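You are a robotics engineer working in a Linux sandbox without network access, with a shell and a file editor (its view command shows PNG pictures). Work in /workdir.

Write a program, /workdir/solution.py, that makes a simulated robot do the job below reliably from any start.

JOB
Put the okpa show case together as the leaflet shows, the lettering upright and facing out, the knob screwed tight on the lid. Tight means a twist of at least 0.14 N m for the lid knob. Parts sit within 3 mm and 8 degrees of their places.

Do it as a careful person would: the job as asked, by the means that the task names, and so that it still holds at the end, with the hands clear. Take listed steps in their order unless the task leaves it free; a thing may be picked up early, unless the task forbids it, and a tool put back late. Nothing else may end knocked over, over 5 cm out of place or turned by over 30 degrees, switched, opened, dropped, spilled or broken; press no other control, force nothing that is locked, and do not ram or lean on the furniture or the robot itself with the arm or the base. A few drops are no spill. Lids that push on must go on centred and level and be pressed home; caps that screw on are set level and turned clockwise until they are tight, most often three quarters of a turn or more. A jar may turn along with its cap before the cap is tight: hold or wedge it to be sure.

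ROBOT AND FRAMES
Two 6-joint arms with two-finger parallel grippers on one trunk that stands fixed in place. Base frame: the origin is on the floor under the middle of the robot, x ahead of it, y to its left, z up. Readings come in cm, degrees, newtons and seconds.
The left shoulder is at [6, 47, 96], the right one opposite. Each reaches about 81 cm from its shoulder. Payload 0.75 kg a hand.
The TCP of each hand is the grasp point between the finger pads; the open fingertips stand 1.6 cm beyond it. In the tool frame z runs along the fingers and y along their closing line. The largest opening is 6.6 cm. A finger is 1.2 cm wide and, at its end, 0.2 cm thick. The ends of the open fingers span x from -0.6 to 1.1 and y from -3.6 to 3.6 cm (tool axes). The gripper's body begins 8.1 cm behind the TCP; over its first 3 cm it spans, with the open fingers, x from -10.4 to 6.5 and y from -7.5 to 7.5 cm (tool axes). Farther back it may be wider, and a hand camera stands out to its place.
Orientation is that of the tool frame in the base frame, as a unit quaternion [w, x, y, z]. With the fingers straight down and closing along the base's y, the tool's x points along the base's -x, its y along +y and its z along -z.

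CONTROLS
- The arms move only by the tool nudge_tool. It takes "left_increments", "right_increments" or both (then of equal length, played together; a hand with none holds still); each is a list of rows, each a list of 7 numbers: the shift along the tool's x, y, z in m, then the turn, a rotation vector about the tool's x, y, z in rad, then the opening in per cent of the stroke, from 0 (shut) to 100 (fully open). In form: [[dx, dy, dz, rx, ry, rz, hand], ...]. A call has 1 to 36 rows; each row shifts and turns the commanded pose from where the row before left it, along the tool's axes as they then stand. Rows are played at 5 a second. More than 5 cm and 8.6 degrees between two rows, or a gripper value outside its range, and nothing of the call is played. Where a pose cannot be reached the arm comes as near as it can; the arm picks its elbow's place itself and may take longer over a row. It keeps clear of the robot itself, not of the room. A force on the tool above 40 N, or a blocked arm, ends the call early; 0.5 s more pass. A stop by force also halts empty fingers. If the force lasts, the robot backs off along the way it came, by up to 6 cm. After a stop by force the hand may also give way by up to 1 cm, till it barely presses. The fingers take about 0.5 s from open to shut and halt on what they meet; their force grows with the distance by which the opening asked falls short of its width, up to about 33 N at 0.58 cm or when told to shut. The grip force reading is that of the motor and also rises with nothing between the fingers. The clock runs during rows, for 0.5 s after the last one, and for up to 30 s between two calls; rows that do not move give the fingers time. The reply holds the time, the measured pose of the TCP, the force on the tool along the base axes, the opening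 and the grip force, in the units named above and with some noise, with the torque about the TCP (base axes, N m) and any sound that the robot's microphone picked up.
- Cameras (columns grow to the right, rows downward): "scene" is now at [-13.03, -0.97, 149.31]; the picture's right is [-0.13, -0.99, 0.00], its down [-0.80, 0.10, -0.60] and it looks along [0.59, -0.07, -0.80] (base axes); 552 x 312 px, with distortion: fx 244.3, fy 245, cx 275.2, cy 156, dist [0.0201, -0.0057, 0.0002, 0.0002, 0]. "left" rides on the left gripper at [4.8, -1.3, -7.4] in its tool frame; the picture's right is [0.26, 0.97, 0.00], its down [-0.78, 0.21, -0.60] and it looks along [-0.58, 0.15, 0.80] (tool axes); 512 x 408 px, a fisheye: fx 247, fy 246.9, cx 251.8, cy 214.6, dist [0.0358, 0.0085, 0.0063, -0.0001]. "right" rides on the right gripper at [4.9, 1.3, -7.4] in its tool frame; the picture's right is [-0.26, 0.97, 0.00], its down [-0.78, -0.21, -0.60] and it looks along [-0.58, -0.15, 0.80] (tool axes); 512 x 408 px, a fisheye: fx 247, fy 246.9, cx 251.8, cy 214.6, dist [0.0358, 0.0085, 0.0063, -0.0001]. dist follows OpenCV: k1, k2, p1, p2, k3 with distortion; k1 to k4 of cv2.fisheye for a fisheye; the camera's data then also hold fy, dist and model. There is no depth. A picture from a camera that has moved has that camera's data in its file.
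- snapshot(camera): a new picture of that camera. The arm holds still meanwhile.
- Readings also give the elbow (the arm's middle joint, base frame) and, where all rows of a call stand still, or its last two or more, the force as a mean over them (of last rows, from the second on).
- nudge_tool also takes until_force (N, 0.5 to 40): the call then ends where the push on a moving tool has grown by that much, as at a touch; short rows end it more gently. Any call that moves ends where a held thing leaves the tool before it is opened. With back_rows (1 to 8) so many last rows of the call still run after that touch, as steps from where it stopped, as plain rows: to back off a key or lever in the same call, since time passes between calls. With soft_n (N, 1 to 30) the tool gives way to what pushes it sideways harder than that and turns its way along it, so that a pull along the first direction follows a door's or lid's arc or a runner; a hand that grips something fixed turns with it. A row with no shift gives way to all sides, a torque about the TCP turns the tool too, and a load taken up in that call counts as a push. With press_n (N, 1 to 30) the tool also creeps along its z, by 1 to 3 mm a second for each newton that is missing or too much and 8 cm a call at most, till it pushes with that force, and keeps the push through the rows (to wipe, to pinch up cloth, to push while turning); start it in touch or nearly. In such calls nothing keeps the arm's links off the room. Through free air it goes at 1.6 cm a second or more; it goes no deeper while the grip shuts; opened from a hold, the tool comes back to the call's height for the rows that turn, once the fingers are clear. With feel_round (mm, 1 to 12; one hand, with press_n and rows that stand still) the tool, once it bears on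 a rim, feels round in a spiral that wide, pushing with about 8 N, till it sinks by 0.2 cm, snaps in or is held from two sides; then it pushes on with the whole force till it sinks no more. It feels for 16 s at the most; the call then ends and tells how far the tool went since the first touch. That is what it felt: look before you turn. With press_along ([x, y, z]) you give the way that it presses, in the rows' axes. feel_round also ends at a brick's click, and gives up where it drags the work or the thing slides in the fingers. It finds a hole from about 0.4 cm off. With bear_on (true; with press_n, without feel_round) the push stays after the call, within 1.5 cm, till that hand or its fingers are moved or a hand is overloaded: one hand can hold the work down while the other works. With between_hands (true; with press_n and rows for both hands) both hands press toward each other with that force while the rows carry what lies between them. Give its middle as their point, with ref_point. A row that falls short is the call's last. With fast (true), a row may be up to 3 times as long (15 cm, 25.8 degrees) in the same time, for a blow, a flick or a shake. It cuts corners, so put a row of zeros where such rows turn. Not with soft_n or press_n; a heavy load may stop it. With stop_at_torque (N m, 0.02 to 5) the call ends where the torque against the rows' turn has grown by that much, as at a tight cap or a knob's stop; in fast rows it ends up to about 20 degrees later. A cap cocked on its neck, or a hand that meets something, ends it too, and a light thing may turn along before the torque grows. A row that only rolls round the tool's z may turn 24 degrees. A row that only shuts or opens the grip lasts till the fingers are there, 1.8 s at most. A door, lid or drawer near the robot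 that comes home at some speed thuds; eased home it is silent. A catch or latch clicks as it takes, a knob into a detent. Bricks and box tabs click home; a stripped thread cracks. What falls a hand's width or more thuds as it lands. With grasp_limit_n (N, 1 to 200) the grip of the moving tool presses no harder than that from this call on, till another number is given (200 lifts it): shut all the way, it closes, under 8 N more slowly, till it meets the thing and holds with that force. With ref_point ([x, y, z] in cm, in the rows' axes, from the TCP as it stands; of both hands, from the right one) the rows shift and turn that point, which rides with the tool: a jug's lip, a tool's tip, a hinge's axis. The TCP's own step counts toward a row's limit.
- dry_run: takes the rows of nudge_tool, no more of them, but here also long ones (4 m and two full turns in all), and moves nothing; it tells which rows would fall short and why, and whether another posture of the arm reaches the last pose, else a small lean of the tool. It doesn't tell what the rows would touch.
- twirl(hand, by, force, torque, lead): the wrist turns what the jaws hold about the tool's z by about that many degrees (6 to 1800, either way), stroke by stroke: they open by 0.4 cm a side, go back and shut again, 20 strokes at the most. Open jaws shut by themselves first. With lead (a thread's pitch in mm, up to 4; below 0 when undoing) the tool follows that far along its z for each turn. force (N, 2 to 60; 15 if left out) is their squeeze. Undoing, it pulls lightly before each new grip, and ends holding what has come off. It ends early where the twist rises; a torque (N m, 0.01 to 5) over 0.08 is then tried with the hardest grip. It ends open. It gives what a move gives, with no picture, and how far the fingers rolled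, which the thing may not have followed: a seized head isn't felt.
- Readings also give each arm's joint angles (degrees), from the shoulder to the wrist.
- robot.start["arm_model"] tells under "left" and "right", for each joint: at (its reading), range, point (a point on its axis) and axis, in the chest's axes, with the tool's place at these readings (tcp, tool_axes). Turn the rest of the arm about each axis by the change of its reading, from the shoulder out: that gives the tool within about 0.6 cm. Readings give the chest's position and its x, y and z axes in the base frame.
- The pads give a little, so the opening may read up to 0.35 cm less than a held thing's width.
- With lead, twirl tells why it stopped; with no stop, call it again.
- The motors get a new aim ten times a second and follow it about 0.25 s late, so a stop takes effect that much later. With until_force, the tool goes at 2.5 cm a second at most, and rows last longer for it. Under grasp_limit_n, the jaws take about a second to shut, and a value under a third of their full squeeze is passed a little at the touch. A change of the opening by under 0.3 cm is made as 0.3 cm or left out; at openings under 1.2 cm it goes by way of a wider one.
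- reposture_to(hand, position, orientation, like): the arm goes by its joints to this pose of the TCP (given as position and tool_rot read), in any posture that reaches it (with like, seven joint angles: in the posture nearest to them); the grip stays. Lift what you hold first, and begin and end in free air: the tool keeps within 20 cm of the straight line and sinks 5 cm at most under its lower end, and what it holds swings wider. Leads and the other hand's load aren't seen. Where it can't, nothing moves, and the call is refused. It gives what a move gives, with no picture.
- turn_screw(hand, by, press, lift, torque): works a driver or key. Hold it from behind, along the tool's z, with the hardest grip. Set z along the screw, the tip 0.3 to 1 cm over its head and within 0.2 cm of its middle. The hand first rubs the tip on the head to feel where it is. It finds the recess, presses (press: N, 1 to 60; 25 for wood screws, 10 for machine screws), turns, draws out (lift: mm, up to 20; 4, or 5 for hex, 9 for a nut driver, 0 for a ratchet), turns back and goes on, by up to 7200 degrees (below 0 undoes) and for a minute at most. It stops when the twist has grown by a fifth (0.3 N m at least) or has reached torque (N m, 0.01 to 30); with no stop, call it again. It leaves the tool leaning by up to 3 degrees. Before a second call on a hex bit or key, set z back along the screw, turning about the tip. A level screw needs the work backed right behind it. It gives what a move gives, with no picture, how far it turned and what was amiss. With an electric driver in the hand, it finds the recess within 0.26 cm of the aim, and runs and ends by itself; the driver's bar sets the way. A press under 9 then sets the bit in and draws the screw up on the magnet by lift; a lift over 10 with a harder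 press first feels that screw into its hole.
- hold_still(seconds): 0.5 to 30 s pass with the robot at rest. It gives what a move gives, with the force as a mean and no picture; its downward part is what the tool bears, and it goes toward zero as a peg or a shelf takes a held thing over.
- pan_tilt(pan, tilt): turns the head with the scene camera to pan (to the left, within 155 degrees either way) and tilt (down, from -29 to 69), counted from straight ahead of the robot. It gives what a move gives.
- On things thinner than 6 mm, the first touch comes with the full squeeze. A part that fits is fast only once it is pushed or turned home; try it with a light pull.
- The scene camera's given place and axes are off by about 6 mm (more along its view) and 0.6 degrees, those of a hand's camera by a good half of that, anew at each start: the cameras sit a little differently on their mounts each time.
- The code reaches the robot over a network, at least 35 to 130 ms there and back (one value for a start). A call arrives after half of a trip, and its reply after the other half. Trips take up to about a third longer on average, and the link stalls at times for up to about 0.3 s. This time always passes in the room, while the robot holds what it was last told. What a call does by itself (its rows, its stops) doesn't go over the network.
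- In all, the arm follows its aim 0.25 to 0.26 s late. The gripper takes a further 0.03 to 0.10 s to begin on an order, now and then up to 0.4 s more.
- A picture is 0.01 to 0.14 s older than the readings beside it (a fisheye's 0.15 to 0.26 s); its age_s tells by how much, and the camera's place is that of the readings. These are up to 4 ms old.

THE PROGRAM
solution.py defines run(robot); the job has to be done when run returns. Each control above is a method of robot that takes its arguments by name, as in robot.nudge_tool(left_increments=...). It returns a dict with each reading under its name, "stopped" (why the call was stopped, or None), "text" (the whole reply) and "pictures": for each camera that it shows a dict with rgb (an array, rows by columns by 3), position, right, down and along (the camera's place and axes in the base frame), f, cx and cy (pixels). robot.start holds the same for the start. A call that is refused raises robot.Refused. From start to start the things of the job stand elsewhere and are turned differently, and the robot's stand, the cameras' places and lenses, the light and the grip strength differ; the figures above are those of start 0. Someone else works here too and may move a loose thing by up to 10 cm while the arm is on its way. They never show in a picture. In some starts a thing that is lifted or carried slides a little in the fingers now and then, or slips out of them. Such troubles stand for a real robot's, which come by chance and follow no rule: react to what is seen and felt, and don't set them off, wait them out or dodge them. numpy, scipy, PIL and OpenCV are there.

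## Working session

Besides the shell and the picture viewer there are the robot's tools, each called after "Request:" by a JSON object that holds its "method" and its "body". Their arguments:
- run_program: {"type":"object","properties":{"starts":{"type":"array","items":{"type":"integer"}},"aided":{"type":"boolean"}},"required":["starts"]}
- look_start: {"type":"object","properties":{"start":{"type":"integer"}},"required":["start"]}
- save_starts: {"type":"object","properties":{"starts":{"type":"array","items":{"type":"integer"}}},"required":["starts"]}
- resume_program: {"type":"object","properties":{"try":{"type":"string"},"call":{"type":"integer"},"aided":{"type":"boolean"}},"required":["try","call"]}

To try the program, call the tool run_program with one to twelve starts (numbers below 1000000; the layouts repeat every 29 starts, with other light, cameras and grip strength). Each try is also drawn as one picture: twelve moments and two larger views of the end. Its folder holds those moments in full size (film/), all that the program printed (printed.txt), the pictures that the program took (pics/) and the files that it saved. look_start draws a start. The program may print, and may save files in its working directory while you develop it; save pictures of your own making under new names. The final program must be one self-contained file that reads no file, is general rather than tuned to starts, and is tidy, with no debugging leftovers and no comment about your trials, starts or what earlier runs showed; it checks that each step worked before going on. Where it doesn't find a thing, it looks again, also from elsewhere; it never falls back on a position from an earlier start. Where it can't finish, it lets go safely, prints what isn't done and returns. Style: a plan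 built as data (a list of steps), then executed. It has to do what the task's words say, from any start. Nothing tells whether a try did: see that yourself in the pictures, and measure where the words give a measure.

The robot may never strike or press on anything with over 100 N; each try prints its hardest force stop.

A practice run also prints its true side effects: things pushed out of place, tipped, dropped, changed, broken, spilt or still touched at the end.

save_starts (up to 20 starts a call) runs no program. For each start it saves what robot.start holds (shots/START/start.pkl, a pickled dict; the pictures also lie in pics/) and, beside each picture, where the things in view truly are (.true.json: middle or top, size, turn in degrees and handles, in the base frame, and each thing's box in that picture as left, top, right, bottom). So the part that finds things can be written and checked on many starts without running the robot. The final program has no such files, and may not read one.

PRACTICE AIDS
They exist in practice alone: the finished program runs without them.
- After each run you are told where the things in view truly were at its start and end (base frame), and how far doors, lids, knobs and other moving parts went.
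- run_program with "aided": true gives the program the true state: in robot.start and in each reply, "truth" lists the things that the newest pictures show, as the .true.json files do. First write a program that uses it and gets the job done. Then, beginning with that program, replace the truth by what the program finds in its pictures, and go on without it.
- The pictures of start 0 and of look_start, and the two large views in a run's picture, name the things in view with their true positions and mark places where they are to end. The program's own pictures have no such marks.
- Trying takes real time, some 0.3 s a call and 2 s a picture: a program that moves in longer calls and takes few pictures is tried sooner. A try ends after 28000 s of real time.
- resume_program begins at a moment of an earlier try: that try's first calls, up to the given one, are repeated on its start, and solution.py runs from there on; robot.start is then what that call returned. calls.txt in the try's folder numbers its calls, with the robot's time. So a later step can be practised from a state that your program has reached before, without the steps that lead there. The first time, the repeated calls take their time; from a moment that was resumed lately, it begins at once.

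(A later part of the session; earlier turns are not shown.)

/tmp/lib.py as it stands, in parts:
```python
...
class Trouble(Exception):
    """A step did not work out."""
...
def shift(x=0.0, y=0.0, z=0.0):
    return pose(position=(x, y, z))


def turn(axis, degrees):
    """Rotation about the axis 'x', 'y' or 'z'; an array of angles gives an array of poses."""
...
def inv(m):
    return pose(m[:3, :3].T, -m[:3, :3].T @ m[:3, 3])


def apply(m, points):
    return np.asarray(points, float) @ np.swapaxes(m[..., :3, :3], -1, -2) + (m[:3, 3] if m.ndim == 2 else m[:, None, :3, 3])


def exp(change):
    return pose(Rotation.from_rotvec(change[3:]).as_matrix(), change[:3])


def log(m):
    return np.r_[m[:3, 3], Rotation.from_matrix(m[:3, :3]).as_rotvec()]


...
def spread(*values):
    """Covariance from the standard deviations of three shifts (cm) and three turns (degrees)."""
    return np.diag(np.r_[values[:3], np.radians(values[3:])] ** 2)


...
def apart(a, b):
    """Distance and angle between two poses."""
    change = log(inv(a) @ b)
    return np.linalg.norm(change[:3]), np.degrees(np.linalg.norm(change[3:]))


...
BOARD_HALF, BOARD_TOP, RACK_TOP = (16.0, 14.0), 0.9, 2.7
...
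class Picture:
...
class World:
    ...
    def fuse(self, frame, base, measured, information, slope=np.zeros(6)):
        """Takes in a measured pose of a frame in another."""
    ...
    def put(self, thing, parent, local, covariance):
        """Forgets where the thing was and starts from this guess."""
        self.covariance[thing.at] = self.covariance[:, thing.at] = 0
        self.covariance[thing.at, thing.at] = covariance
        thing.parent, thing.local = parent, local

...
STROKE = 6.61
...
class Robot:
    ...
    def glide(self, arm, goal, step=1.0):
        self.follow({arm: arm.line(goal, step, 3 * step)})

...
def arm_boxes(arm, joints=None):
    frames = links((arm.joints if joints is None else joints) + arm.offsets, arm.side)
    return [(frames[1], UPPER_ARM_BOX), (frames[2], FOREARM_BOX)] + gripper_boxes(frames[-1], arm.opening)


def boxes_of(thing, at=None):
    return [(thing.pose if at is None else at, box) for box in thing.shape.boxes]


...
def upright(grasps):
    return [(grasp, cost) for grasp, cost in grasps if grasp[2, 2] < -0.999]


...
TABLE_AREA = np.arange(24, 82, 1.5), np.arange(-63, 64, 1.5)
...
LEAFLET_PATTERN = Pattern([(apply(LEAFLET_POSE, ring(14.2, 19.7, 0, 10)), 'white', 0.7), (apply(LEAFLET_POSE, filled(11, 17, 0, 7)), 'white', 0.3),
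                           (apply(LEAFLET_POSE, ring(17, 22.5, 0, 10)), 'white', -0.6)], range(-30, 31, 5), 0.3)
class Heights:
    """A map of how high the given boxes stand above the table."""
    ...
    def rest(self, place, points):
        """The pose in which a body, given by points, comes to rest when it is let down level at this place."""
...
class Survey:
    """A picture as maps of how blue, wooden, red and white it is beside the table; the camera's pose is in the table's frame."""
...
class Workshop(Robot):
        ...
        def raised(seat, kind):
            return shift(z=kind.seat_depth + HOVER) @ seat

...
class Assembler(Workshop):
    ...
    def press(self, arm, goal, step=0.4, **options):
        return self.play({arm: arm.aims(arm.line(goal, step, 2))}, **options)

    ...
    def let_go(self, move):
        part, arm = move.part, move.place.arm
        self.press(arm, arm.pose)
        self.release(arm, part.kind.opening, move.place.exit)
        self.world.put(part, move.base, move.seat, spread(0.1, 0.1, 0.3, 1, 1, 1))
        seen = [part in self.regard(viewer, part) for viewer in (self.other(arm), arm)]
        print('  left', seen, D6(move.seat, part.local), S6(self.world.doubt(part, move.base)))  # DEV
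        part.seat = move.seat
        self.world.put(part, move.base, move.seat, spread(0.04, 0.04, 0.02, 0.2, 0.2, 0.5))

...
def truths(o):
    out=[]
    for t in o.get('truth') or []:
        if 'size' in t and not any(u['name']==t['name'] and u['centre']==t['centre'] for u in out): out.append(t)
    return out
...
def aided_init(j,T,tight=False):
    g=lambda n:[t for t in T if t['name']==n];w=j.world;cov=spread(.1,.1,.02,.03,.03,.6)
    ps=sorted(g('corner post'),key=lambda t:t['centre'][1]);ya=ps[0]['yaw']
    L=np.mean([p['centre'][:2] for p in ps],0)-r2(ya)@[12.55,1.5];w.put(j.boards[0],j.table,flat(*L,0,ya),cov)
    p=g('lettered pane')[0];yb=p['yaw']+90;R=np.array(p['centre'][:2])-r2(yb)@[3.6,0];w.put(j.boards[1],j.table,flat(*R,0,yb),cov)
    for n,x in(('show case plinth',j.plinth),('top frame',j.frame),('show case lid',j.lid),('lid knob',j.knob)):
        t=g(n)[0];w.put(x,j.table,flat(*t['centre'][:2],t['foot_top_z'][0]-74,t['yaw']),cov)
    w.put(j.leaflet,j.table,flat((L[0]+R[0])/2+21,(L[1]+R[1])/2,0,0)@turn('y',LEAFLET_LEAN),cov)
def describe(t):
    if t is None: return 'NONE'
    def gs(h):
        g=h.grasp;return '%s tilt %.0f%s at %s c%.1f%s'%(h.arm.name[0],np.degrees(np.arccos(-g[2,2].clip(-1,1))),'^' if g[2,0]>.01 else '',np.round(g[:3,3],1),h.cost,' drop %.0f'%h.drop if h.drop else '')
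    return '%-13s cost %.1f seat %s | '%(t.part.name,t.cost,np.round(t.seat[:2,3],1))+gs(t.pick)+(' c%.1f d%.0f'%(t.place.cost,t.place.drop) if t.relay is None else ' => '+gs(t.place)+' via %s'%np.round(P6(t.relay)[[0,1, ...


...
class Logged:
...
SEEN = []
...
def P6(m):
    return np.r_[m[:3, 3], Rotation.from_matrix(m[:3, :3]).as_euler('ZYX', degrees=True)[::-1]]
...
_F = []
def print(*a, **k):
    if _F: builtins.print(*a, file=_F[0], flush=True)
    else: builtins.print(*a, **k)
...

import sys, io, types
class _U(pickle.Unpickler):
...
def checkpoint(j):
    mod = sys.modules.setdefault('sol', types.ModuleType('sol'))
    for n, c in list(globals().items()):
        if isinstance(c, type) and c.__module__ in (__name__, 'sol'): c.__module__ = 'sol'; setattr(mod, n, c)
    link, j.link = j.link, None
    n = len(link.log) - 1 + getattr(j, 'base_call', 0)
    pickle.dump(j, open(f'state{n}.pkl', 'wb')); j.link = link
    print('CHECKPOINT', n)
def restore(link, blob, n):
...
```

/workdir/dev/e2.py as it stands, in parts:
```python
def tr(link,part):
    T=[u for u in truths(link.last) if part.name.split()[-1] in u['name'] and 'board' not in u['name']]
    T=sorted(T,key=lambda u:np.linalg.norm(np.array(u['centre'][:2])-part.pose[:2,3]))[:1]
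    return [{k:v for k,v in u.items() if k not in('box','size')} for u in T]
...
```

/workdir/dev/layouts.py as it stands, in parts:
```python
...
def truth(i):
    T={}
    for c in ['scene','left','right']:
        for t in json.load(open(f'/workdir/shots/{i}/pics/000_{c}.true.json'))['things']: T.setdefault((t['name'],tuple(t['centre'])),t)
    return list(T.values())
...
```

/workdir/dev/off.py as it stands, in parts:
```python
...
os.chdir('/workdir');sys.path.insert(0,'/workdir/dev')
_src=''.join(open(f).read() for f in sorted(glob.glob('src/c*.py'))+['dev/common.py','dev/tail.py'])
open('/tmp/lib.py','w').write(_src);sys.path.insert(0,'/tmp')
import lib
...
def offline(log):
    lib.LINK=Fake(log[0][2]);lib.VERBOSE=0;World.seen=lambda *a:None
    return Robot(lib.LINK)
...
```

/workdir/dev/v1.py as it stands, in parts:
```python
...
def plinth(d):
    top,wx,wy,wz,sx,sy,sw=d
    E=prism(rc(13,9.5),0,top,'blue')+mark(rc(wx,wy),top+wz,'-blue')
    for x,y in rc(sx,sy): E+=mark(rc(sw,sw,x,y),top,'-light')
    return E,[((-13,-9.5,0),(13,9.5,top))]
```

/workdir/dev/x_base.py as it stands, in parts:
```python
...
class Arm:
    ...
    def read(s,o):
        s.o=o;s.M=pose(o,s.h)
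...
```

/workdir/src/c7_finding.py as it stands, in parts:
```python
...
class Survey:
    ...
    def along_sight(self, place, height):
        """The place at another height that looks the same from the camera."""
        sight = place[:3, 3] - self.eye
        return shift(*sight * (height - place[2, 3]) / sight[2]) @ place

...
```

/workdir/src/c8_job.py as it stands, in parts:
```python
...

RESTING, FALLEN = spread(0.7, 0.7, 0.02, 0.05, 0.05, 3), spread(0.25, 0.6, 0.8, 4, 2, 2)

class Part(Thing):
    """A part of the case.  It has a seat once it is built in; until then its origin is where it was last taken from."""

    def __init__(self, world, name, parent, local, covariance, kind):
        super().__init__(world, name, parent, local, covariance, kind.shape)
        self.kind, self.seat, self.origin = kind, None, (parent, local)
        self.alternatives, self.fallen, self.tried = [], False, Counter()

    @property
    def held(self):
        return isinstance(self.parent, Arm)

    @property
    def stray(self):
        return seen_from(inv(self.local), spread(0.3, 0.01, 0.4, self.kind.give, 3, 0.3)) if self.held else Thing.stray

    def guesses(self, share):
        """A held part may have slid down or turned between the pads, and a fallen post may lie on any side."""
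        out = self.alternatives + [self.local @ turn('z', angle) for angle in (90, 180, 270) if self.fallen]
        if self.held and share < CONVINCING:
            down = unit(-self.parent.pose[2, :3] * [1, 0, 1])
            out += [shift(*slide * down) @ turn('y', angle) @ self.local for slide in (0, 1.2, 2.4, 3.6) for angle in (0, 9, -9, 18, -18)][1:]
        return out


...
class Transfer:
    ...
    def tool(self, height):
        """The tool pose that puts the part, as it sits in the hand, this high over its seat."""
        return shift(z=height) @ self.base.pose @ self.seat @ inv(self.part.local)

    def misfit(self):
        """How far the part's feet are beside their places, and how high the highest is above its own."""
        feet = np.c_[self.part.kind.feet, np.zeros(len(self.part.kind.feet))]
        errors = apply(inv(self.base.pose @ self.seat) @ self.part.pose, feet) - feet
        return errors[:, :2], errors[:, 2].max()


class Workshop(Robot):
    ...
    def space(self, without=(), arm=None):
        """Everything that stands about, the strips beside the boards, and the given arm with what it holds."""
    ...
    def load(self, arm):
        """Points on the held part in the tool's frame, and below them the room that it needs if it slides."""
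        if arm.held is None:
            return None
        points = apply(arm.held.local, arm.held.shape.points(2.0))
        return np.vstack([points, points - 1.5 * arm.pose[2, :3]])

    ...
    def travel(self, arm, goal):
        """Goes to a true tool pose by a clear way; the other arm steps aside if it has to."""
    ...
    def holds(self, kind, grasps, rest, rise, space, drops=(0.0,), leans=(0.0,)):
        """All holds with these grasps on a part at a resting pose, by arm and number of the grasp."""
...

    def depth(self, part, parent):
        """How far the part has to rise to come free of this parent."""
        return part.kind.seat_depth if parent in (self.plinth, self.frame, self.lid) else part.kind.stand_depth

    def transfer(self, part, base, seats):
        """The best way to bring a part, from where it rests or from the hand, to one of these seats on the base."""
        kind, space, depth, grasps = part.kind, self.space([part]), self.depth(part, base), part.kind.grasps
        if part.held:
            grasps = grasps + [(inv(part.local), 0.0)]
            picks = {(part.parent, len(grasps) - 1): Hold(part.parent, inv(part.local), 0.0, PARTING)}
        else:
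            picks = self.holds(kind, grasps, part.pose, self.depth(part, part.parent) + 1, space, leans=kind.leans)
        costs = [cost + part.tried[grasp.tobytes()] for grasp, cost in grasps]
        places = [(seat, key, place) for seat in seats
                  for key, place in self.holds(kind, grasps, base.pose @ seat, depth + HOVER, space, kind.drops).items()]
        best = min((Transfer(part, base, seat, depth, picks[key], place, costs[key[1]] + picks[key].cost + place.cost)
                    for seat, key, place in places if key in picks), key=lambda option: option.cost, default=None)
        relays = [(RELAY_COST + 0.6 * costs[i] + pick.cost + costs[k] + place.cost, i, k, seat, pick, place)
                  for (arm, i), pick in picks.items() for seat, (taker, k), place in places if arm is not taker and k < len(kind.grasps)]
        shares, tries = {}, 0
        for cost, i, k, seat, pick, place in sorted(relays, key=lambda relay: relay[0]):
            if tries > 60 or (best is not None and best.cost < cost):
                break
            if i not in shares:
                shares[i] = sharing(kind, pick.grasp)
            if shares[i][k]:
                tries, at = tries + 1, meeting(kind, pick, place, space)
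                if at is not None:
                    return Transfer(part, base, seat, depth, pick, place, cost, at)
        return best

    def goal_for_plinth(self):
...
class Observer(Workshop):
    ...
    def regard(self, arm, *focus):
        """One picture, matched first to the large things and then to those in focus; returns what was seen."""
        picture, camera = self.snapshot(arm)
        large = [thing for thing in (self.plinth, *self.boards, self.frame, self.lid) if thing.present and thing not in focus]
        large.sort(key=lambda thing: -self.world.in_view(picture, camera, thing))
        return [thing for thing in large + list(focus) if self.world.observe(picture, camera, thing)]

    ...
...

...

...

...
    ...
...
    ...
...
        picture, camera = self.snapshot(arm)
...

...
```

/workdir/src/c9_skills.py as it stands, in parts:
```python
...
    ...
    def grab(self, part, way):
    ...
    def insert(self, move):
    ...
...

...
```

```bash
                                  for swing in range(-80, 81, 20) for tilt in (15, 30, 45, 60, 72) for distance in (13, 18, 24, 31)]:
            cost = strain(arm, arm.posture(tool))[0] if stretch(tool, arm.side) < REACH else np.inf
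            if np.isfinite(cost):
                eye, local = (tool @ arm.camera.local)[:3, 3], apply(inv(tool), points)
                ahead = unit(apply(inv(arm.camera.local), local))[:, 2] > np.cos(np.radians(44))
                seen = ahead & ~hidden(points, eye, solids) & ~hidden(local, arm.camera.local[:3, 3], fingers)
                aslant = 0 if normal is None else 3 * max(0.0, 0.8 - abs(unit(eye - target) @ normal))
                moving = 2 * (np.linalg.norm(eye - here) < 9) if anew else 0.15 * bool(options)
                options.append((aslant + 0.3 * cost + np.linalg.norm(eye - target) / 20 + 3 * (1 - seen.mean()) + moving, tool))
        arm.grip = 100.0
        for _, tool in sorted(options, key=lambda option: option[0]):
            if min(space.room(arm, [arm.posture(tool)], STROKE)[0] for space in spaces) > 3:
                if apart(tool, arm.pose)[0] > 0.5 or arm.opening < STROKE - 0.5:
                    self.travel(arm, tool)
                return

    def behold(self, arm, part, anew=False):
        """Takes a free arm's camera to a part and looks at it."""
        points = apply(part.pose, 1.02 * part.shape.points(8) + 0.1 * Z)
        self.watch(arm, points, normal=part.pose[:3, 1] if part in self.panes else None, anew=anew)
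        return part in self.regard(arm, part)

    def nearest_arm(self, thing):
        return self.left if thing.pose[1, 3] > 0 else self.right

    def examine(self, part):
        """Looks closely, from two sides, at a part that was only seen from afar."""
        arm = self.nearest_arm(part)
        seen = [self.behold(arm, part, anew) for anew in (False, True)]
        part.alternatives = []
        if not any(seen):
            self.miss(part)

    def miss(self, thing):
        """The thing, or the board that it stands on, has to be searched for."""
        thing = thing.parent if thing.parent in self.boards else thing
        self.wanted.add(thing)
        self.world.loosen(thing, spread(0.7, 0.7, 0, 0, 0, 3))
        raise Trouble(f'the {thing.name} is not where it was')

    def on_table(self, boxes):
        return [(inv(self.table.pose) @ at, box) for at, box in boxes]

    def supports(self, thing):
        """What the thing may lie on: large things on the boards only, small ones on anything low."""
        if thing is self.knob or thing in self.posts:
            low = [other for other in (*self.boards, self.plinth, self.frame, self.lid) if other.present and other.parent is self.table]
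            return Heights(self.on_table([box for other in low for box in boxes_of(other)]))
        boards = [board for board in self.boards if board.present and thing in self.parts]
        return Heights(self.on_table([boxes_of(board)[0] for board in boards]))

    def locate(self, thing, survey):
        """Searches a picture for a thing by its pattern."""
        pattern, heights, (xs, ys) = self.patterns[thing], self.supports(thing), TABLE_AREA
        if thing in self.boards:
            ys = ys[ys > 0] if thing is self.boards[0] else ys[ys < 0]
        ignore = [box for other in self.lookalikes.get(thing, []) if other.present for box in boxes_of(other)]
        place, score = survey.search(pattern, xs, ys, heights, self.on_table(ignore))
        print('  locate', thing.name, P6(place), '%.2f' % score)  # DEV
        if score < pattern.enough:
            return
        if abs(wrap(heading(place) - heading(thing.pose))) > 90:
            place = place @ turn('z', 180)
        local = heights.rest(place, pattern.sole)
        self.world.put(thing, self.table, local, RESTING + spread(0, 0, 0.2, 1, 1, 0) * (local[2, 2] < 0.9999))
        self.wanted.discard(thing)
        if thing is self.knob:
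            thing.alternatives = [heights.rest(survey.along_sight(place, height), pattern.sole) for height in (0, 0.9, 2.7)]

    def trace(self, post, survey):
        """A post that has fallen shows as a change in the picture; with no change it fell back into its stand."""
        survey.compare(self.earlier)
        heights, stand = self.supports(post), post.origin[0].pose @ post.origin[1]
        place, score = survey.search(POST_PATTERN, *TABLE_AREA, heights, self.on_table(boxes_of(post, stand)))
        print('  trace', P6(place), '%.2f' % score)  # DEV
        self.wanted.discard(post)
        if score < POST_PATTERN.enough:
            self.world.put(post, *post.origin, spread(0.1, 0.1, 0.1, 1, 1, 2))
            return
        places = [heights.rest(survey.along_sight(place, height), POST_PATTERN.sole) @ POST_LYING for height in (place[2, 3], 0, 0.9, 1.8, 2.7)]
        self.world.put(post, self.table, places[0], FALLEN)
        post.alternatives, post.fallen = [local @ turn('z', angle) for local in places[1:] for angle in (0, 90, 180, 270)], True

    def search(self, arm):
        picture, camera = self.snapshot(arm)
        survey = Survey(picture, inv(self.table.pose) @ camera.pose)
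        for thing in [thing for thing in self.patterns if thing in self.wanted]:
            self.locate(thing, survey)
        return survey

    def survey(self):
        """With the arms out of the way, looks over the table and searches for what is wanted."""
        for arm in self.arms:
            self.park(arm)
        survey, fallen = self.search(None), [post for post in self.posts if post in self.wanted]
        for post in fallen:
            self.trace(post, survey)
        if not fallen:
            self.earlier = survey.picture
        self.regard(None)

    def lookouts(self):
        return [(arm, shift(x, y * arm.side, 100) @ pointing(-35 * arm.side, tilt))
                for x, y, tilt in ((38, 22, 15), (48, 38, 10), (52, 12, 20)) for arm in self.arms]

    def require(self, *things):
        """Makes sure that these things are found, with the hands' cameras if the scene camera does not show them."""
        for arm, tool in self.lookouts():
            if not all(thing.present for thing in things) and arm.held is None:
                self.travel(arm, tool)
                self.regard(arm)
                self.search(arm)
        for thing in things:
            if not thing.present:
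                raise Trouble(f'the {thing.name} is nowhere to be seen')

    def scout(self):
        """Finds the things, and learns from them how far the hands truly are from their readings."""
        for arm in self.arms:
            above = shift(z=max(0.0, 106 - arm.pose[2, 3])) @ arm.pose
            self.follow({arm: paced([arm.joints, arm.posture(above), arm.posture(self.home(arm))], arm.side)})
        self.turn_head(0, 50)
        self.survey()
        for arm, tool in self.lookouts()[:2]:
            self.regard(arm)
            self.travel(arm, tool)
            if len(self.regard(arm)) < 2:
                self.wanted.update(self.patterns)
                arm.forget()
                raise Trouble(f'the {arm.name} hand does not see the table as expected')
        self.require(self.plinth, self.leaflet, *self.boards)
E
cat > src/c9_skills.py <<'E'
# ----------------------------------------------------------------------------------------- handling

ASIDES = [(0, 0), (0, 0), (0, 0.15), (0, -0.15), (0.15, 0), (-0.15, 0), (0, 0)]
TIGHT = 0.25


class Assembler(Observer):
    """The skills: fetching, handing over, setting in and screwing."""

    def holding(self, arm, part):
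        return abs(arm.opening - part.kind.width + 0.08) < min(0.45, part.kind.width / 2)

    def approach(self, part, way):
        """Brings the open fingers round a part, looking as they near it; a pane shows only by what it stands in."""
        arm = way.arm
        arm.grip = 100 * part.kind.opening / STROKE
        self.travel(arm, way.tool(part.pose) @ way.exit)
        seen = self.regard(arm, part)
        if not (part.held or part in seen or (part.parent in seen and part not in self.posts)):
            self.miss(part)
        self.glide(arm, way.tool(part.pose) @ exp(0.4 * log(way.exit)))
        self.regard(arm, part)
        for _ in range(4):
            distance, angle = apart(arm.pose, way.tool(part.pose))
            if distance < 0.2 and angle < 1.2:
                break
            self.glide(arm, way.tool(part.pose), 0.8)
        print('  at grasp', D6(way.tool(part.pose), arm.pose), S6(self.world.doubt(arm, part)))  # DEV

    def grab(self, part, way):
        arm, kind = way.arm, part.kind
        self.approach(part, way)
        self.set_grip(arm, 0)
        if not self.holding(arm, part):
            opening = arm.opening
            self.release(arm, kind.opening, way.exit)
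            raise Trouble(f'the fingers shut to {opening:.2f} cm on the {part.name}')
        self.world.attach(part, arm)
        self.world.loosen(part, seen_from(inv(part.local), spread(0.04, 0.5, 0.04, 3, 0.7, 3)))
        squared = np.diag([0, 0.03 ** -2, 0, np.radians(kind.give) ** -2, 0, np.radians(kind.give) ** -2])
        self.world.fuse(arm, part, nearest_grasp(part, way), squared)
        arm.held, part.alternatives = part, []

    def release(self, arm, width, way):
        self.set_grip(arm, width)
        arm.held = None
        self.glide(arm, arm.pose @ way)

    def recheck(self, arm, viewers, doubt=1.0):
        """Makes sure that the part is still in hand and measures anew how it sits there; returns what was seen."""
        part = arm.held
        if not self.holding(arm, part):
            raise Trouble(f'the {part.name} has slipped out')
        before = part.local  # DEV
        self.world.loosen(part, seen_from(inv(part.local), spread(0.1, 0.01, 0.15, part.kind.give, 1.5, 0.3) * doubt ** 2))
        seen = [thing for viewer in viewers for thing in self.regard(viewer, part)]
        print('  in hand moved', D6(inv(before), inv(part.local)), S6(self.world.doubt(arm, part)), arm.opening)  # DEV
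        return seen

    def as_planned(self, way):
        part = way.arm.held
        distance, angle = apart(way.grasp, inv(part.local))
        if distance > 0.9 or angle > 7:
            raise Trouble(f'the {part.name} has shifted in the fingers')

    def fetch(self, part, way):
        """Takes a part and lifts it clear; one that slides and stays in its stand is let go again."""
        arm, parent, local, depth = way.arm, part.parent, part.local, self.depth(part, part.parent)
        self.grab(part, way)
        if parent is self.table or parent in self.boards:
            part.origin = parent, inv(parent.pose) @ part.pose if parent is self.table else local
        start = part.pose
        self.glide(arm, raised(arm, shift(z=depth + 1) @ arm.pose, 2.5), 0.5)
        self.recheck(arm, [arm])
        lifted = (part.pose - start)[2, 3]
        if lifted < depth + 0.2:
            self.press(arm, shift(z=-lifted) @ arm.pose)
            self.world.put(part, parent, local, spread(0.1, 0.1, 0.1, 1, 1, 2))
            self.release(arm, part.kind.opening, way.exit)
            raise Trouble(f'the {part.name} did not come free')
        self.as_planned(way)

    def hand_over(self, move):
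        part, giver, taker = move.part, move.pick.arm, move.place.arm
        self.travel(giver, move.relay @ inv(part.local))
        self.recheck(giver, [giver])
        if not self.behold(taker, part):
            self.behold(taker, part, anew=True)
        self.as_planned(move.pick)
        self.grab(part, replace(move.place, exit=PARTING))
        self.release(giver, part.kind.opening, PARTING)
        self.recheck(taker, self.arms)

    def bring(self, move):
        """Holds the part over its seat, with the other hand's camera on the spot."""
        part, arm, seat = move.part, move.place.arm, move.base.pose @ move.seat
        helper = self.other(arm)
        self.travel(arm, raised(arm, move.tool(move.depth + HOVER), 2.0))
        busy = [move.tool(height) @ way for height in (0, move.depth / 2, move.depth) for way in (np.eye(4), move.place.exit)]
        for anew in (False, True):
            self.watch(helper, apply(seat, part.kind.sights), busy, seat[:3, 1] if part in self.panes else None, anew)
            seen = self.recheck(arm, (arm, helper), 2.0)
            if part in seen and move.base in seen + [self.table]:
                break
        if move.base not in seen + [self.table]:
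            self.miss(move.base)

    def enter(self, move, aside, strict):
        """Lines the part up while it comes down, then dips it; tells whether it went in or met the rim."""
        arm, depth = move.place.arm, move.depth
        helper, offset = self.other(arm), shift(*(move.base.pose @ move.seat)[:3, :2] @ aside)
        self.glide(arm, offset @ move.tool(depth + 1.0), 0.4)
        self.recheck(arm, (arm, helper), 0.7)
        self.as_planned(move.place)
        for height in (0.7, 0.5, 0.35, 0.3, 0.3):
            self.glide(arm, offset @ move.tool(depth + height), 0.3)
            self.regard(arm, move.part)
            print('   line', D6(move.base.pose @ move.seat, move.part.pose))  # DEV
            if height < 0.6 and np.abs(move.misfit()[0] - aside).max() < 0.12:
                break
        for dip, due in [(1.2, 0.25)] if depth < 1 else [(0.9, 0.25), (1.8, 1.0)]:
            self.sink(arm, move.misfit()[1] - depth + dip)
            print('  felt', D6(move.base.pose @ move.seat, move.part.pose), '%.2f' % (move.misfit()[1] - depth), arm.force)  # DEV
            if move.misfit()[1] > depth - due:
                return False
        self.world.loosen(arm, arm.stray / 4)
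        self.recheck(arm, [helper], 1.5)
        beside, height = move.misfit()
        print('  dip', D6(move.base.pose @ move.seat, move.part.pose), '%.2f %.2f' % (np.abs(beside).max(), height - depth), arm.force)  # DEV
        return height < depth - 0.4 or not strict if depth < 1 else height < depth - 0.8

    def lower(self, move):
        """Takes a part that has entered down to its seat; tells whether it got there."""
        arm, drop = move.place.arm, move.place.drop
        for height in [height for height in (10, 7.5, 5, 2.5) if drop < height < move.depth] + [drop - 0.7]:
            self.press(arm, move.tool(height), 0.6)
            print('  down', height, D6(move.base.pose @ move.seat, move.part.pose), arm.force)  # DEV
            if move.depth > 1 and move.misfit()[1] > max(height, 0) + 0.9:
                return False
        return True

    def insert(self, move):
        arm = move.place.arm
        for attempt, aside in enumerate(ASIDES):
            if self.enter(move, np.array(aside), attempt < 2) and self.lower(move):
                return
            lowest = (move.part.pose - move.base.pose @ move.seat)[2, 3]
            self.press(arm, shift(z=move.depth + 1.2 - lowest) @ arm.pose, 0.6)
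        raise Trouble(f'the {move.part.name} does not go in')

    def confirm(self, move):
        """Looks whether a part that was let go sits in its seat."""
        part, arm = move.part, move.place.arm
        self.world.put(part, move.base, move.seat, spread(0.12, 0.12, 0.3, 1.2, 1.2, 1.5))
        part.alternatives = [shift(z=height) @ move.seat for height in (0.8, 1.7, 2.7, 4) if height < move.depth + 0.5]
        seen = any([part in self.regard(viewer, part) for viewer in (self.other(arm), arm)])
        seen = seen or any(self.behold(viewer, part, True) for viewer in (self.other(arm), arm))
        beside, height = move.misfit()
        print('  left', seen, D6(move.seat, part.local), S6(self.world.doubt(part, move.base)))  # DEV
        part.alternatives = []
        if not seen:
            self.lose(part)
            raise Trouble(f'the {part.name} is not to be seen in its place')
        if np.abs(beside).max() > 0.45 or height > 0.45:
            raise Trouble(f'the {part.name} does not sit right')

    def carry_out(self, move):
        part, arm = move.part, move.place.arm
        print(describe(move))  # DEV
        if not part.held:
            part.tried[move.pick.grasp.tobytes()] += 0.5
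            self.fetch(part, move.pick)
        if move.relay is not None:
            self.hand_over(move)
        self.bring(move)
        try:
            self.insert(move)
            self.press(arm, arm.pose)
        except Trouble:
            self.take(self.link.hold_still(seconds=1))
            if self.holding(arm, part):
                raise
        self.world.put(part, move.base, move.seat, np.zeros((6, 6)))
        self.release(arm, part.kind.opening, move.place.exit)
        self.confirm(move)

    def set_back(self, part):
        """Returns the part in hand to where it was taken from."""
        parent, local = part.origin
        move = self.transfer(part, parent, [local @ turn('z', angle) for angle in ((0, 90, 180, 270) if part in self.posts else (0,))])
        if move is None:
            raise Trouble(f'no way to set the {part.name} back')
        self.carry_out(move)

    def choose(self, parts, base, seats):
        """The handiest transfer of one of these parts; a fallen post may go in with either end first."""
        options = []
        for part in parts:
            for local in [part.local] + [part.local @ POST_FLIP] * (part.fallen and not part.held):
                before, part.local = part.local, local
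                options.append((self.transfer(part, base, seats), local))
                part.local = before
        move, local = min((option for option in options if option[0]), key=lambda option: option[0].cost, default=(None, None))
        if move is not None and move.part.fallen and not move.part.held:
            self.world.put(move.part, move.part.parent, local, spread(0.2, 0.2, 0.3, 1, 1, 1))
        return move

    def fit(self, parts, base, places, turns):
        """Builds one of these parts into the free place that is farthest from where they are kept."""
        loose = [part for part in parts if part.seat is None]
        if self.wanted or not any(part.held for part in loose):
            self.survey()
        self.require(base, *loose)
        loose = [part for part in loose if part.held or part.parent is base] or loose
        for part in [part for part in loose if part.alternatives]:
            self.examine(part)
        free = [place for place in places if all(part.seat is None or part.parent is not base or apart(place, part.seat)[0] > 1 for part in self.parts)]
        keeper = shoulder(1 if parts is self.posts else -1)
        place = max(free, key=lambda place: np.linalg.norm((base.pose @ place)[:3, 3] - keeper))
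        move = self.choose(loose, base, [place @ turn('z', angle) for angle in turns])
        if move is None:
            if loose[0].held:
                self.set_back(loose[0])
            raise Trouble(f'no way to bring the {loose[0].name} to its place')
        self.carry_out(move)
        self.build_in(move)

    def build_in(self, move):
        part = move.part
        part.seat, part.fallen = move.seat, False
        self.patterns.pop(part, None)
        if part in self.posts + self.panes:
            self.world.put(part, move.base, move.seat, np.zeros((6, 6)))
        else:
            self.world.put(part, move.base, move.seat, spread(0.1, 0.1, 0.03, 0.1, 0.1, 0.5))
            self.patterns.pop(self.plinth, None)
        if part in self.posts:
            self.plinth.shape = replace(self.plinth.shape, edges=self.plinth.shape.edges + [edge.moved(move.seat) for edge in part.shape.edges])

    def tighten(self):
        """Twirls the knob until the wrist meets the tight torque twice in a row."""
        knob, stops = self.knob, 0
        ways = self.holds(knob.kind, upright(knob.kind.grasps), knob.pose, 0, self.space([knob])).values()
        if not ways:
            raise Trouble('the knob is out of reach from above')
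        way = min(ways, key=lambda way: way.cost + abs(way.arm.posture(way.tool(knob.pose))[5] - 20 * way.arm.side) / 100)
        for _ in range(12):
            self.approach(knob, way)
            reply = self.take(self.link.twirl(hand=way.arm.name, by=450, torque=TIGHT, lead=1.0))
            print('twirl', reply['stopped'], reply.get('fingers rolled'), reply.get('strokes'), tr(self.link, knob))  # DEV
            way.arm.anchor()
            self.release(way.arm, STROKE, way.exit)
            self.world.loosen(knob, spread(0.02, 0.02, 0.12, 0, 0, 0))
            self.world.loosen(self.plinth, spread(0.2, 0.2, 0, 0, 0, 2))
            self.regard(way.arm, knob)
            print('screwed', P6(knob.local), P6(self.plinth.pose))  # DEV
            stops = stops + 1 if 'torque asked for' in (reply['stopped'] or '') else 0
            if stops == 2:
                return
        raise Trouble('the knob does not get tight')

    def socket_grips(self):
        """For each arm a tool pose, in the plinth's frame, with the shut fingers' tip at the mouth of a socket."""
        space, options = self.space([self.plinth]), {}
        for arm, corner in itertools.product(self.arms, CORNERS):
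            mouth = self.plinth.pose @ shift(*SOCKET_AT * corner, PLINTH_TOP)
            toward = heading(pose(np.c_[mouth[:3, 3] - shoulder(arm.side), Y, Z]))
            for tilt, swing in itertools.product(range(10, 41, 5), (0, -20, 20)):
                tool = shift(*mouth[:3, 3]) @ pointing(toward + swing, tilt) @ shift(-0.35, 0, -1.56)
                postures = [arm.posture(shift(z=height) @ tool) for height in (-1, 5)]
                cost = strain(arm, postures).max() + (tilt / 25) ** 2 + abs(swing) / 100
                if stretch(shift(z=5) @ tool, arm.side) < REACH and space.room(arm, postures, 0).min() > 0:
                    options.setdefault(arm, []).append((cost, corner, tool))
        pairs = sorted(itertools.product(*[options.get(arm, []) for arm in self.arms]), key=lambda pair: pair[0][0] + pair[1][0])
        for (_, corner, left), (_, other, right) in pairs:
            if corner != other and Space(gripper_boxes(left, 0)).hand_room([right], 0)[0] > 3:
                return {self.left: inv(self.plinth.pose) @ left, self.right: inv(self.plinth.pose) @ right}
        raise Trouble('the plinth is out of reach')

    def draw_plinth(self):
        """Slides the plinth, with a fingertip of each hand in a socket, to where both arms reach all of its seats."""
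        if self.wanted:
            self.survey()
        plinth, goal = self.plinth, self.goal_for_plinth()
        if np.all(np.less(apart(plinth.pose, goal), (1.5, 4))):
            return
        grips = self.socket_grips()
        for arm, grip in grips.items():
            arm.grip = 0.0
            self.travel(arm, shift(z=5) @ plinth.pose @ grip)
            for height in (1.5, 0.6):
                if plinth not in self.regard(arm):
                    self.miss(plinth)
                self.glide(arm, shift(z=height) @ plinth.pose @ grip, 0.6)
        for arm, grip in grips.items():
            self.press(arm, plinth.pose @ grip @ shift(z=1.1))
        tips = {arm: apply(inv(plinth.pose) @ arm.pose, [0.35, 0, 1]) for arm in grips}
        self.play({arm: arm.aims([arm.posture(shift(*apply(at, tip) - apply(plinth.pose, tip)) @ arm.pose)
                                  for at in between(plinth.pose, goal, 0.8, 2)]) for arm, tip in tips.items()})
        self.world.put(plinth, self.table, inv(self.table.pose) @ goal, RESTING)
        self.follow({arm: arm.line(shift(z=4) @ arm.pose @ shift(z=-2)) for arm in grips})
        if not any([plinth in self.regard(arm) for arm in grips]):
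            self.miss(plinth)
        print('plinth', P6(goal), P6(plinth.pose))  # DEV
        if not np.all(np.less(apart(plinth.pose, goal), (2, 6))):
            raise Trouble('the plinth did not follow the fingers')

    def lose(self, part):
        part.parent, part.local, part.lost = self.table, np.eye(4), True
        self.wanted.add(part)

    def recover(self):
        """After a trouble: notes what has been dropped, and draws empty hands back from what they are close to."""
        self.take(self.link.hold_still(seconds=1))
        for arm in self.arms:
            self.world.loosen(arm, arm.stray)
            if arm.held and not self.holding(arm, arm.held):
                self.lose(arm.held)
                arm.held = None
            if arm.held is None and self.space().room(arm, [arm.joints], arm.opening)[0] < 1:
                self.press(arm, raised(arm, arm.pose @ shift(z=-3), 3), 0.8)

    def withdraw(self):
        """Lets go of what is in hand, back in its stand or else set down, and takes the hands clear."""
        for arm in self.arms:
            if arm.held:
                with contextlib.suppress(Trouble):
                    self.set_back(arm.held)
        for arm in self.arms:
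            if arm.held:
                part = arm.held
                self.press(arm, shift(z=-self.space([part]).drop(apply(part.pose, part.shape.points()))) @ arm.pose, 0.8)
                self.world.attach(part, self.table)
                self.release(arm, part.kind.opening, PARTING)
        for arm in self.arms:
            self.park(arm)


# ----------------------------------------------------------------------------------------- the plan

@dataclass
class Step:
    task: str
    action: callable
    arguments: tuple = ()
    attempts: int = 9


def plan(job):
    plinth, either_way = job.plinth, (0, 180)
    return [Step('find the parts', job.scout, attempts=3),
            Step('draw the plinth within reach', job.draw_plinth, attempts=4),
            *[Step(f'stand post {n} in the plinth', job.fit, (job.posts, plinth, POST_SEATS, (0,))) for n in (1, 2, 3, 4)],
            *[Step(f'slide in short pane {n}', job.fit, (job.short_panes, plinth, SHORT_SEATS, either_way)) for n in (1, 2)],
            Step('slide in the plain long pane', job.fit, ([job.plain], plinth, LONG_SEATS, either_way)),
            Step('slide in the lettered pane, lettering outward', job.fit, ([job.lettered], plinth, LONG_SEATS, (0,))),
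            Step('set the top frame on the posts', job.fit, ([job.frame], plinth, [FRAME_SEAT], either_way)),
            Step('lay the lid in the frame', job.fit, ([job.lid], job.frame, [LID_SEAT], either_way)),
            Step('set the knob on the stud', job.fit, ([job.knob], job.lid, [KNOB_SEAT], range(0, 360, 72))),
            Step('screw the knob tight', job.tighten, attempts=3)]


def execute(job, step):
    """Tries a step until its own checks pass; tells whether they did."""
    for _ in range(step.attempts):
        try:
            step.action(*step.arguments)
            done(job, step)  # DEV
            return True
        except (Trouble, job.link.Refused) as trouble:
            print(f'{step.task}: {trouble}')
            troubled(job, step, trouble)  # DEV
            job.recover()
    return False


def run(robot):
    job = Assembler(robot)
    steps = plan(job)
    while steps and execute(job, steps[0]):
        steps.pop(0)
    try:
        job.withdraw()
    except (Trouble, robot.Refused) as trouble:
        print(f'take the hands clear: {trouble}')
    print('Not done: ' + '; '.join(step.task for step in steps) if steps else 'The show case is together.')
E
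python3 - <<'E'
import os;os.chdir('/workdir')
def sub(f,a,b,n=1):
    s=open(f).read();assert s.count(a)>=1,(f,a);open(f,'w').write(s.replace(a,b) if n==0 else s.replace(a,b,n))
sub('src/c1_geometry.py','import itertools\n','import contextlib\nimport itertools\nfrom collections import Counter\n')
sub('src/c1_geometry.py','''    """A step did not work out."""
''','''    """A step did not work out."""


class NoWay(Trouble):
    """An arm has no clear way to its goal."""
''')
sub('src/c6_planning.py',"raise Trouble(f'no clear way","raise NoWay(f'no clear way")
sub('src/c6_planning.py','''    def hand_room(self''','''    def drop(self, points):
        """How far these points can be lowered before they meet something."""
        depths = np.arange(0, 40, 0.25)
        return depths[np.argmax(self.distance(points - depths[:, None, None] * Z).min(1) < 0.15)]

    def hand_room(self''')
sub('src/c4_world.py','''        self.at = world.enrol(self, np.diag(np.radians(np.r_[[self.OFFSET] * 6, self.PLAY]) ** 2))
        self.errors, self.joints = np.zeros(12), None
        self.take(readings)
''','''        self.at, self.joints = world.enrol(self, np.zeros((12, 12))), None
        self.forget()
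        self.take(readings)

    def forget(self):
        self.errors = np.zeros(12)
        self.world.reset(self, np.diag(np.radians(np.r_[[self.OFFSET] * 6, self.PLAY]) ** 2))
''')
sub('src/c4_world.py','''    def put(self, thing, parent, local, covariance):
        """Forgets where the thing was and starts from this guess."""
        self.covariance[thing.at] = self.covariance[:, thing.at] = 0
        self.covariance[thing.at, thing.at] = covariance
''','''    def reset(self, member, covariance):
        self.covariance[member.at] = self.covariance[:, member.at] = 0
        self.covariance[member.at, member.at] = covariance

    def put(self, thing, parent, local, covariance):
        """Forgets where the thing was and starts from this guess."""
        self.reset(thing, covariance)
''')
sub('src/c2_shapes.py','''    return Shape([], [block(1, LEAFLET[0] / 2, 0, LEAFLET[1], x=1)], [])''','''    """It leans back from its foot; the boxes are steps behind its face."""
    run, rise = LEAFLET[1] / 12 * np.array([np.sin(np.radians(LEAFLET_LEAN)), np.cos(np.radians(LEAFLET_LEAN))])
    return Shape([], [block(run, LEAFLET[0] / 2, 0, (i + 1) * rise, (i + 1.5) * run) for i in range(12)], [])''')
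sub('src/c9_skills.py',"self.world.fuse(arm, part, nearest_grasp(part, way), squared)","quarters = [turn('z', angle) @ way.grasp for angle in (0, 90, 180, 270)]\n        self.world.fuse(arm, part, min(quarters, key=lambda grasp: apart(grasp, inv(part.local))[1]), squared)")
E
```

```text
(no output)
```

```bash
cd /workdir && python3 - <<'E'
def sub(f,a,b,n=1):
    s=open(f).read();assert s.count(a)>=1,(f,a);open(f,'w').write(s.replace(a,b) if n==0 else s.replace(a,b,n))
f='src/c8_job.py'
sub(f,'''    """A part of the case.  It has a seat once it is built in; until then its origin is where it was last taken from."""
''','''    """A part of the case.  Until it has a seat, it keeps where it was taken from and how far it has to rise to come free."""
''')
sub(f,"self.kind, self.seat, self.origin = kind, None, (parent, local)","self.kind, self.seat, self.origin, self.rise = kind, None, (parent, local), kind.stand_depth")
sub(f,"out = self.alternatives + [self.local @ turn('z', angle) for angle in (90, 180, 270) if self.fallen]","out = [self.local @ change for change in self.alternatives + [turn('z', angle) for angle in (90, 180, 270) if self.fallen]]")
s=open(f).read();a=s.index('    def depth(self');b=s.index('    def transfer(');open(f,'w').write(s[:a]+s[b:])
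sub(f,"def transfer(self, part, base, seats):","def transfer(self, part, base, seats, depth):")
sub(f,"kind, space, depth, grasps = part.kind, self.space([part]), self.depth(part, base), part.kind.grasps","kind, space, grasps = part.kind, self.space([part]), part.kind.grasps")
sub(f,"self.depth(part, part.parent) + 1","part.rise + 1")
sub(f,"def locate(self, thing, survey):","def locate(self, thing, survey, camera):")
sub(f,'''        self.world.put(thing, self.table, local, RESTING + spread(0, 0, 0.2, 1, 1, 0) * (local[2, 2] < 0.9999))
''','''        askew = spread(0, 0, 0.2, 1, 1, 0) * (local[2, 2] < 0.9999)
        self.world.put(thing, self.table, local, RESTING + askew + spread(5, 5, 0, 0, 0, 0))
        self.world.fuse(thing, camera, inv(camera.pose) @ thing.pose, np.diag([1.5, 1.5, 0, 0, 0, 0]))
''')
sub(f,"thing.alternatives = [heights.rest(survey.along_sight(place, height), pattern.sole) for height in (0, 0.9, 2.7)]","thing.alternatives = [inv(local) @ survey.along_sight(place, height) for height in (0, BOARD_TOP, RACK_TOP)]")
sub(f,"self.locate(thing, survey)","self.locate(thing, survey, camera)")
sub(f,'''        heights, stand = self.supports(post), post.origin[0].pose @ post.origin[1]
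        place, score = survey.search(POST_PATTERN, *TABLE_AREA, heights, self.on_table(boxes_of(post, stand)))
''','''        heights, stand = self.supports(post), post.origin[0].pose @ post.origin[1]
        ignore = boxes_of(post, stand) + arm_boxes(self.left) + arm_boxes(self.right)
        place, score = survey.search(POST_PATTERN, *TABLE_AREA, heights, self.on_table(ignore))
''')
sub(f,'''        self.wanted.discard(post)
        if score < POST_PATTERN.enough:
            self.world.put(post, *post.origin, spread(0.1, 0.1, 0.1, 1, 1, 2))
            return
''','''        post.fallen = score >= POST_PATTERN.enough
        if not post.fallen:
            return
''')
sub(f,'''"""A post that has fallen shows as a change in the picture; with no change it fell back into its stand."""''','''"""A post that lies somewhere shows as a change in the picture."""''')
sub(f,"post.alternatives, post.fallen = [local @ turn('z', angle) for local in places[1:] for angle in (0, 90, 180, 270)], True","post.alternatives = [inv(places[0]) @ local @ turn('z', angle) for local in places[1:] for angle in (0, 90, 180, 270)]")
sub(f,'''        survey, fallen = self.search(None), [post for post in self.posts if post in self.wanted]
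        for post in fallen:
            self.trace(post, survey)
        if not fallen:
            self.earlier = survey.picture
''','''        survey, dropped = self.search(None), self.wanted.intersection(self.posts + self.panes)
        for part in dropped:
            self.world.put(part, *part.origin, IN_STAND)
            if part in self.posts:
                self.trace(part, survey)
        if not dropped and not any(post.fallen for post in self.posts):
            self.earlier = survey.picture
        self.wanted -= dropped
''')
sub(f,'''        """With the arms out of the way, looks over the table and searches for what is wanted."""''','''        """With the arms out of the way, searches for what is wanted; a dropped post or pane may be back in its stand."""''')
sub(f,"RESTING, FALLEN = spread(0.7, 0.7, 0.02, 0.05, 0.05, 3), spread(0.25, 0.6, 0.8, 4, 2, 2)","RESTING, IN_STAND, FALLEN = spread(0.7, 0.7, 0.02, 0.05, 0.05, 3), spread(0.1, 0.1, 0.1, 1, 1, 2), spread(0.5, 0.5, 0.8, 3, 3, 2)")
f='src/c9_skills.py'
sub(f,'''        arm = way.arm
        arm.grip = 100 * part.kind.opening / STROKE
        self.travel(arm, way.tool(part.pose) @ way.exit)
        seen = self.regard(arm, part)
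        if not (part.held or part in seen or (part.parent in seen and part not in self.posts)):
            self.miss(part)
        self.glide(arm, way.tool(part.pose) @ exp(0.4 * log(way.exit)))
        self.regard(arm, part)
        for _ in range(4):
''','''        arm, expected = way.arm, part.pose
        arm.grip = 100 * part.kind.opening / STROKE
        for move, share in ((self.travel, 1), (self.glide, 0.4)):
            move(arm, way.tool(part.pose) @ exp(share * log(way.exit)))
            seen = self.regard(arm, part)
            if share == 1 and not (part.held or part in seen or (part.parent in seen and part not in self.posts)):
                self.miss(part)
            if np.any(np.greater(apart(expected, part.pose), (2, 15))):
                raise Trouble(f'the {part.name} is not placed as it seemed')
        for _ in range(4):
''')
sub(f,"""quarters = [turn('z', angle) @ way.grasp for angle in (0, 90, 180, 270)]
        self.world.fuse(arm, part, min(quarters, key=lambda grasp: apart(grasp, inv(part.local))[1]), squared)""","self.world.fuse(arm, part, way.grasp, squared)")
sub(f,'''        arm, parent, local, depth = way.arm, part.parent, part.local, self.depth(part, part.parent)
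        self.grab(part, way)
        if parent is self.table or parent in self.boards:
            part.origin = parent, inv(parent.pose) @ part.pose if parent is self.table else local
        start = part.pose
        self.glide(arm, raised(arm, shift(z=depth + 1) @ arm.pose, 2.5), 0.5)
''','''        arm, parent = way.arm, part.parent
        self.grab(part, way)
        start, local = part.pose, inv(parent.pose) @ part.pose
        if parent is self.table and not part.fallen:
            part.origin = parent, local
        self.glide(arm, raised(arm, shift(z=part.rise + 1) @ arm.pose, 2.5), 0.5)
''')
sub(f,"if lifted < depth + 0.2:","if lifted < part.rise + 0.2:")
sub(f,"self.world.put(part, parent, local, spread(0.1, 0.1, 0.1, 1, 1, 2))","self.world.put(part, parent, local, IN_STAND)")
sub(f,'''        self.world.put(part, move.base, move.seat, spread(0.12, 0.12, 0.3, 1.2, 1.2, 1.5))
        part.alternatives = [shift(z=height) @ move.seat for height''','''        part.alternatives = [shift(z=height) for height''')
sub(f,'''        part.alternatives = []
        if not seen:
            self.lose''','''        part.alternatives, part.fallen, part.rise = [], False, max(move.depth - move.clearance(), 0.5)
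        if not seen:
            self.lose''')
sub(f,"self.world.put(part, move.base, move.seat, np.zeros((6, 6)))\n        self.release","self.world.put(part, move.base, move.seat, spread(0.12, 0.12, 0.3, 1.2, 1.2, 1.5))\n        self.release")
sub(f,'''            lowest = (move.part.pose - move.base.pose @ move.seat)[2, 3]
            self.press(arm, shift(z=move.depth + 1.2 - lowest) @ arm.pose, 0.6)
''','''            self.press(arm, shift(z=move.depth + 1.2 - move.clearance()) @ arm.pose, 0.6)
''')
sub(f,"for angle in ((0, 90, 180, 270) if part in self.posts else (0,))])","for angle in ((0, 90, 180, 270) if part in self.posts else (0,))],\n                             part.kind.stand_depth)")
sub(f,"self.transfer(part, base, seats), local","self.transfer(part, base, seats, part.kind.seat_depth), local")
sub(f,"if self.wanted or not any(part.held for part in loose):","if base in self.wanted or not any(part.held for part in loose):")
sub(f,"part.seat, part.fallen = move.seat, False","part.seat = move.seat")
sub(f,"part.parent, part.local, part.lost = self.table, np.eye(4), True","part.parent, part.local, part.lost, part.rise = self.table, np.eye(4), True, part.kind.stand_depth")
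sub('src/c8_job.py','''    def misfit(self):
        """How far the part's feet are beside their places, and how high the highest is above its own."""
        feet = np.c_[self.part.kind.feet, np.zeros(len(self.part.kind.feet))]
        errors = apply(inv(self.base.pose @ self.seat) @ self.part.pose, feet) - feet
        return errors[:, :2], errors[:, 2].max()
''','''    def errors(self):
        """Where each foot of the part is, counted from its place in the seat."""
        feet = np.c_[self.part.kind.feet, np.zeros(len(self.part.kind.feet))]
        return apply(inv(self.base.pose @ self.seat) @ self.part.pose, feet) - feet

    def beside(self, aside=(0, 0)):
        return np.abs(self.errors()[:, :2] - aside).max()

    def height(self):
        return self.errors()[:, 2].max()

    def clearance(self):
        return self.errors()[:, 2].min()
''')
sub(f,"np.abs(move.misfit()[0] - aside).max()","move.beside(aside)")
sub(f,"move.misfit()[1]","move.height()",0)
sub(f,"        beside, height = move.misfit()\n","",0)
sub(f,"(np.abs(beside).max(), height - depth)","(move.beside(), move.height() - depth)")
sub(f,"return height < depth - 0.4 or not strict if depth < 1 else height < depth - 0.8","return move.height() < depth - 0.8 if depth > 1 else move.height() < depth - 0.4 or not strict")
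sub(f,'''        if not seen:
            self.lose(part)
            raise Trouble(f'the {part.name} is not to be seen in its place')
        if np.abs(beside).max() > 0.45 or height > 0.45:''','''        if not seen:
            self.lose(part)
            raise Trouble(f'the {part.name} is not to be seen in its place')
        if max(move.beside(), move.height()) > 0.45:''')
sub(f,"np.array(aside), attempt","aside, attempt")
sub(f,"[:3, :2] @ aside)","[:3, :2] @ np.array(aside))")
f='dev/tail.py'
s=open(f).read();a=s.index('def run(robot)');b=s.index('import sys, io')
s=s[:a]+'''_run = run
def run(robot):
    global LINK
    _F.append(open('dev.txt', 'w'))
    LINK = Logged(robot)
    try: globals().get('main', _run)(LINK)
    except Exception as e: print(traceback.format_exc()); builtins.print(len(LINK.log) - 1, repr(e)[:150])
    finally: pickle.dump(dict(log=LINK.log, seen=SEEN), open('log.pkl', 'wb'))
def done(job, step):
    print('DONE', len(LINK.log) - 1, step.task, 'cpu %.0f' % time.process_time())
    for p in job.parts:
        if p.seat is not None and not hasattr(p, 'told'): p.told = 1; print('  truth', tr(LINK, p), P6(p.pose))
    checkpoint(job)
def troubled(job, step, trouble):
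    print('TROUBLE', len(LINK.log) - 1, [f.name for f in traceback.extract_tb(trouble.__traceback__)][1:])
    builtins.print(len(LINK.log) - 1, step.task[:22], '-', str(trouble)[:70])
    checkpoint(job)

'''+s[b:]
s=s.replace("print('CHECKPOINT', n)","pass")
s=s.replace("T=[u for u in truths(link.last)","T=[u for u in truths(next(o for n,k,o in link.log[::-1] if n in('snapshot','start')))")
open(f,'w').write(s)
E
cat > dev/b8.py <<'E'
"""offline planner per layout"""
import sys,time;sys.path.insert(0,'/workdir/dev')
from off import *
from layouts import truth
def world(i):
    s=pickle.load(open(f'shots/{i}/start.pkl','rb'));offline([(0,0,s)]);j=Assembler(lib.LINK);aided_init(j,truth(i));w=j.world
    P=Picture(s['pictures']['scene']);lf=Survey(P,shift(z=-74)@P.given).search(LEAFLET_PATTERN,np.arange(58,80,1.5),np.arange(-25,26,1.5),Heights([]))[0];j.leaflet.local=lf
    return j
if __name__=='__main__':
  for i in map(int,sys.argv[1:]):
    t0=time.time();j=world(i)
    g=j.goal_for_plinth();print('==',i,P6(j.leaflet.pose)[[0,1,5]],P6(g)[[0,1,5]],end=' ');j.plinth.local=inv(j.table.pose)@g
    j.survey=lambda:None
    def carry(t):
        if os.environ.get('V'): print('\n  ',describe(t),end='')
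        else: print('%s%.1f%s%s'%(t.part.name[0],t.cost,'R' if t.relay is not None else '','!' if 'pane' in t.part.name and min(t.pick.grasp[2,3],t.place.grasp[2,3])>10.5 else ''),end=' ')
    j.carry_out=carry
    for st in plan(j)[2:-1]:
        try: st.action(*st.arguments)
        except Trouble as e: print('NONE',end=' ')
    H=j.holds(j.knob.kind,upright(j.knob.kind.grasps),j.knob.pose,0,j.space([j.knob]))
    print('screw',{a.name[0]:round(float(min([h.cost for k,h in H.items() if k[0] is a],default=99)),1) for a in j.arms},' t %.0f'%(time.time()-t0),flush=True)
E
sed -i "s/@turn('y',LEAFLET_LEAN),cov)/,cov)/" dev/common.py; sed -i "s/World.seen=lambda \*a:None/World.seen=World.jumped=lambda *a:None/; s#'/tmp/lib.py','w'#'/tmp/lib.py','w'#" dev/off.py
export OMP_NUM_THREADS=1; ./build.sh && timeout 550 python3 dev/b8.py 0 8 1
```

```text
== 0 [ 73.8   3.2 -12. ] [ 39.54   4.   -93.  ] p3.0 p0.3 p0.0 p0.0 s6.1R s1.2! p3.5 l0.4 t0.5 l0.3 k0.5 screw {'l': 0.1, 'r': 99.0}  t 80
== 8 [69.7  5.5 -3.5] [ 42.39 -10.   180.  ] p7.8R p2.1 p2.1 p0.2 NONE NONE p2.2! l1.1! t1.4 l0.0 NONE screw {'l': 99.0, 'r': 99.0}  t 81
== 1 [67.7 -2.3 16.8] [  36.71   -7.   -180.  ] p5.7R p0.9 p0.9 p0.0 s2.0! s1.1! p0.7 l0.0 t0.6 l0.0 k1.0 screw {'l': 99.0, 'r': 0.0}  t 100
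```

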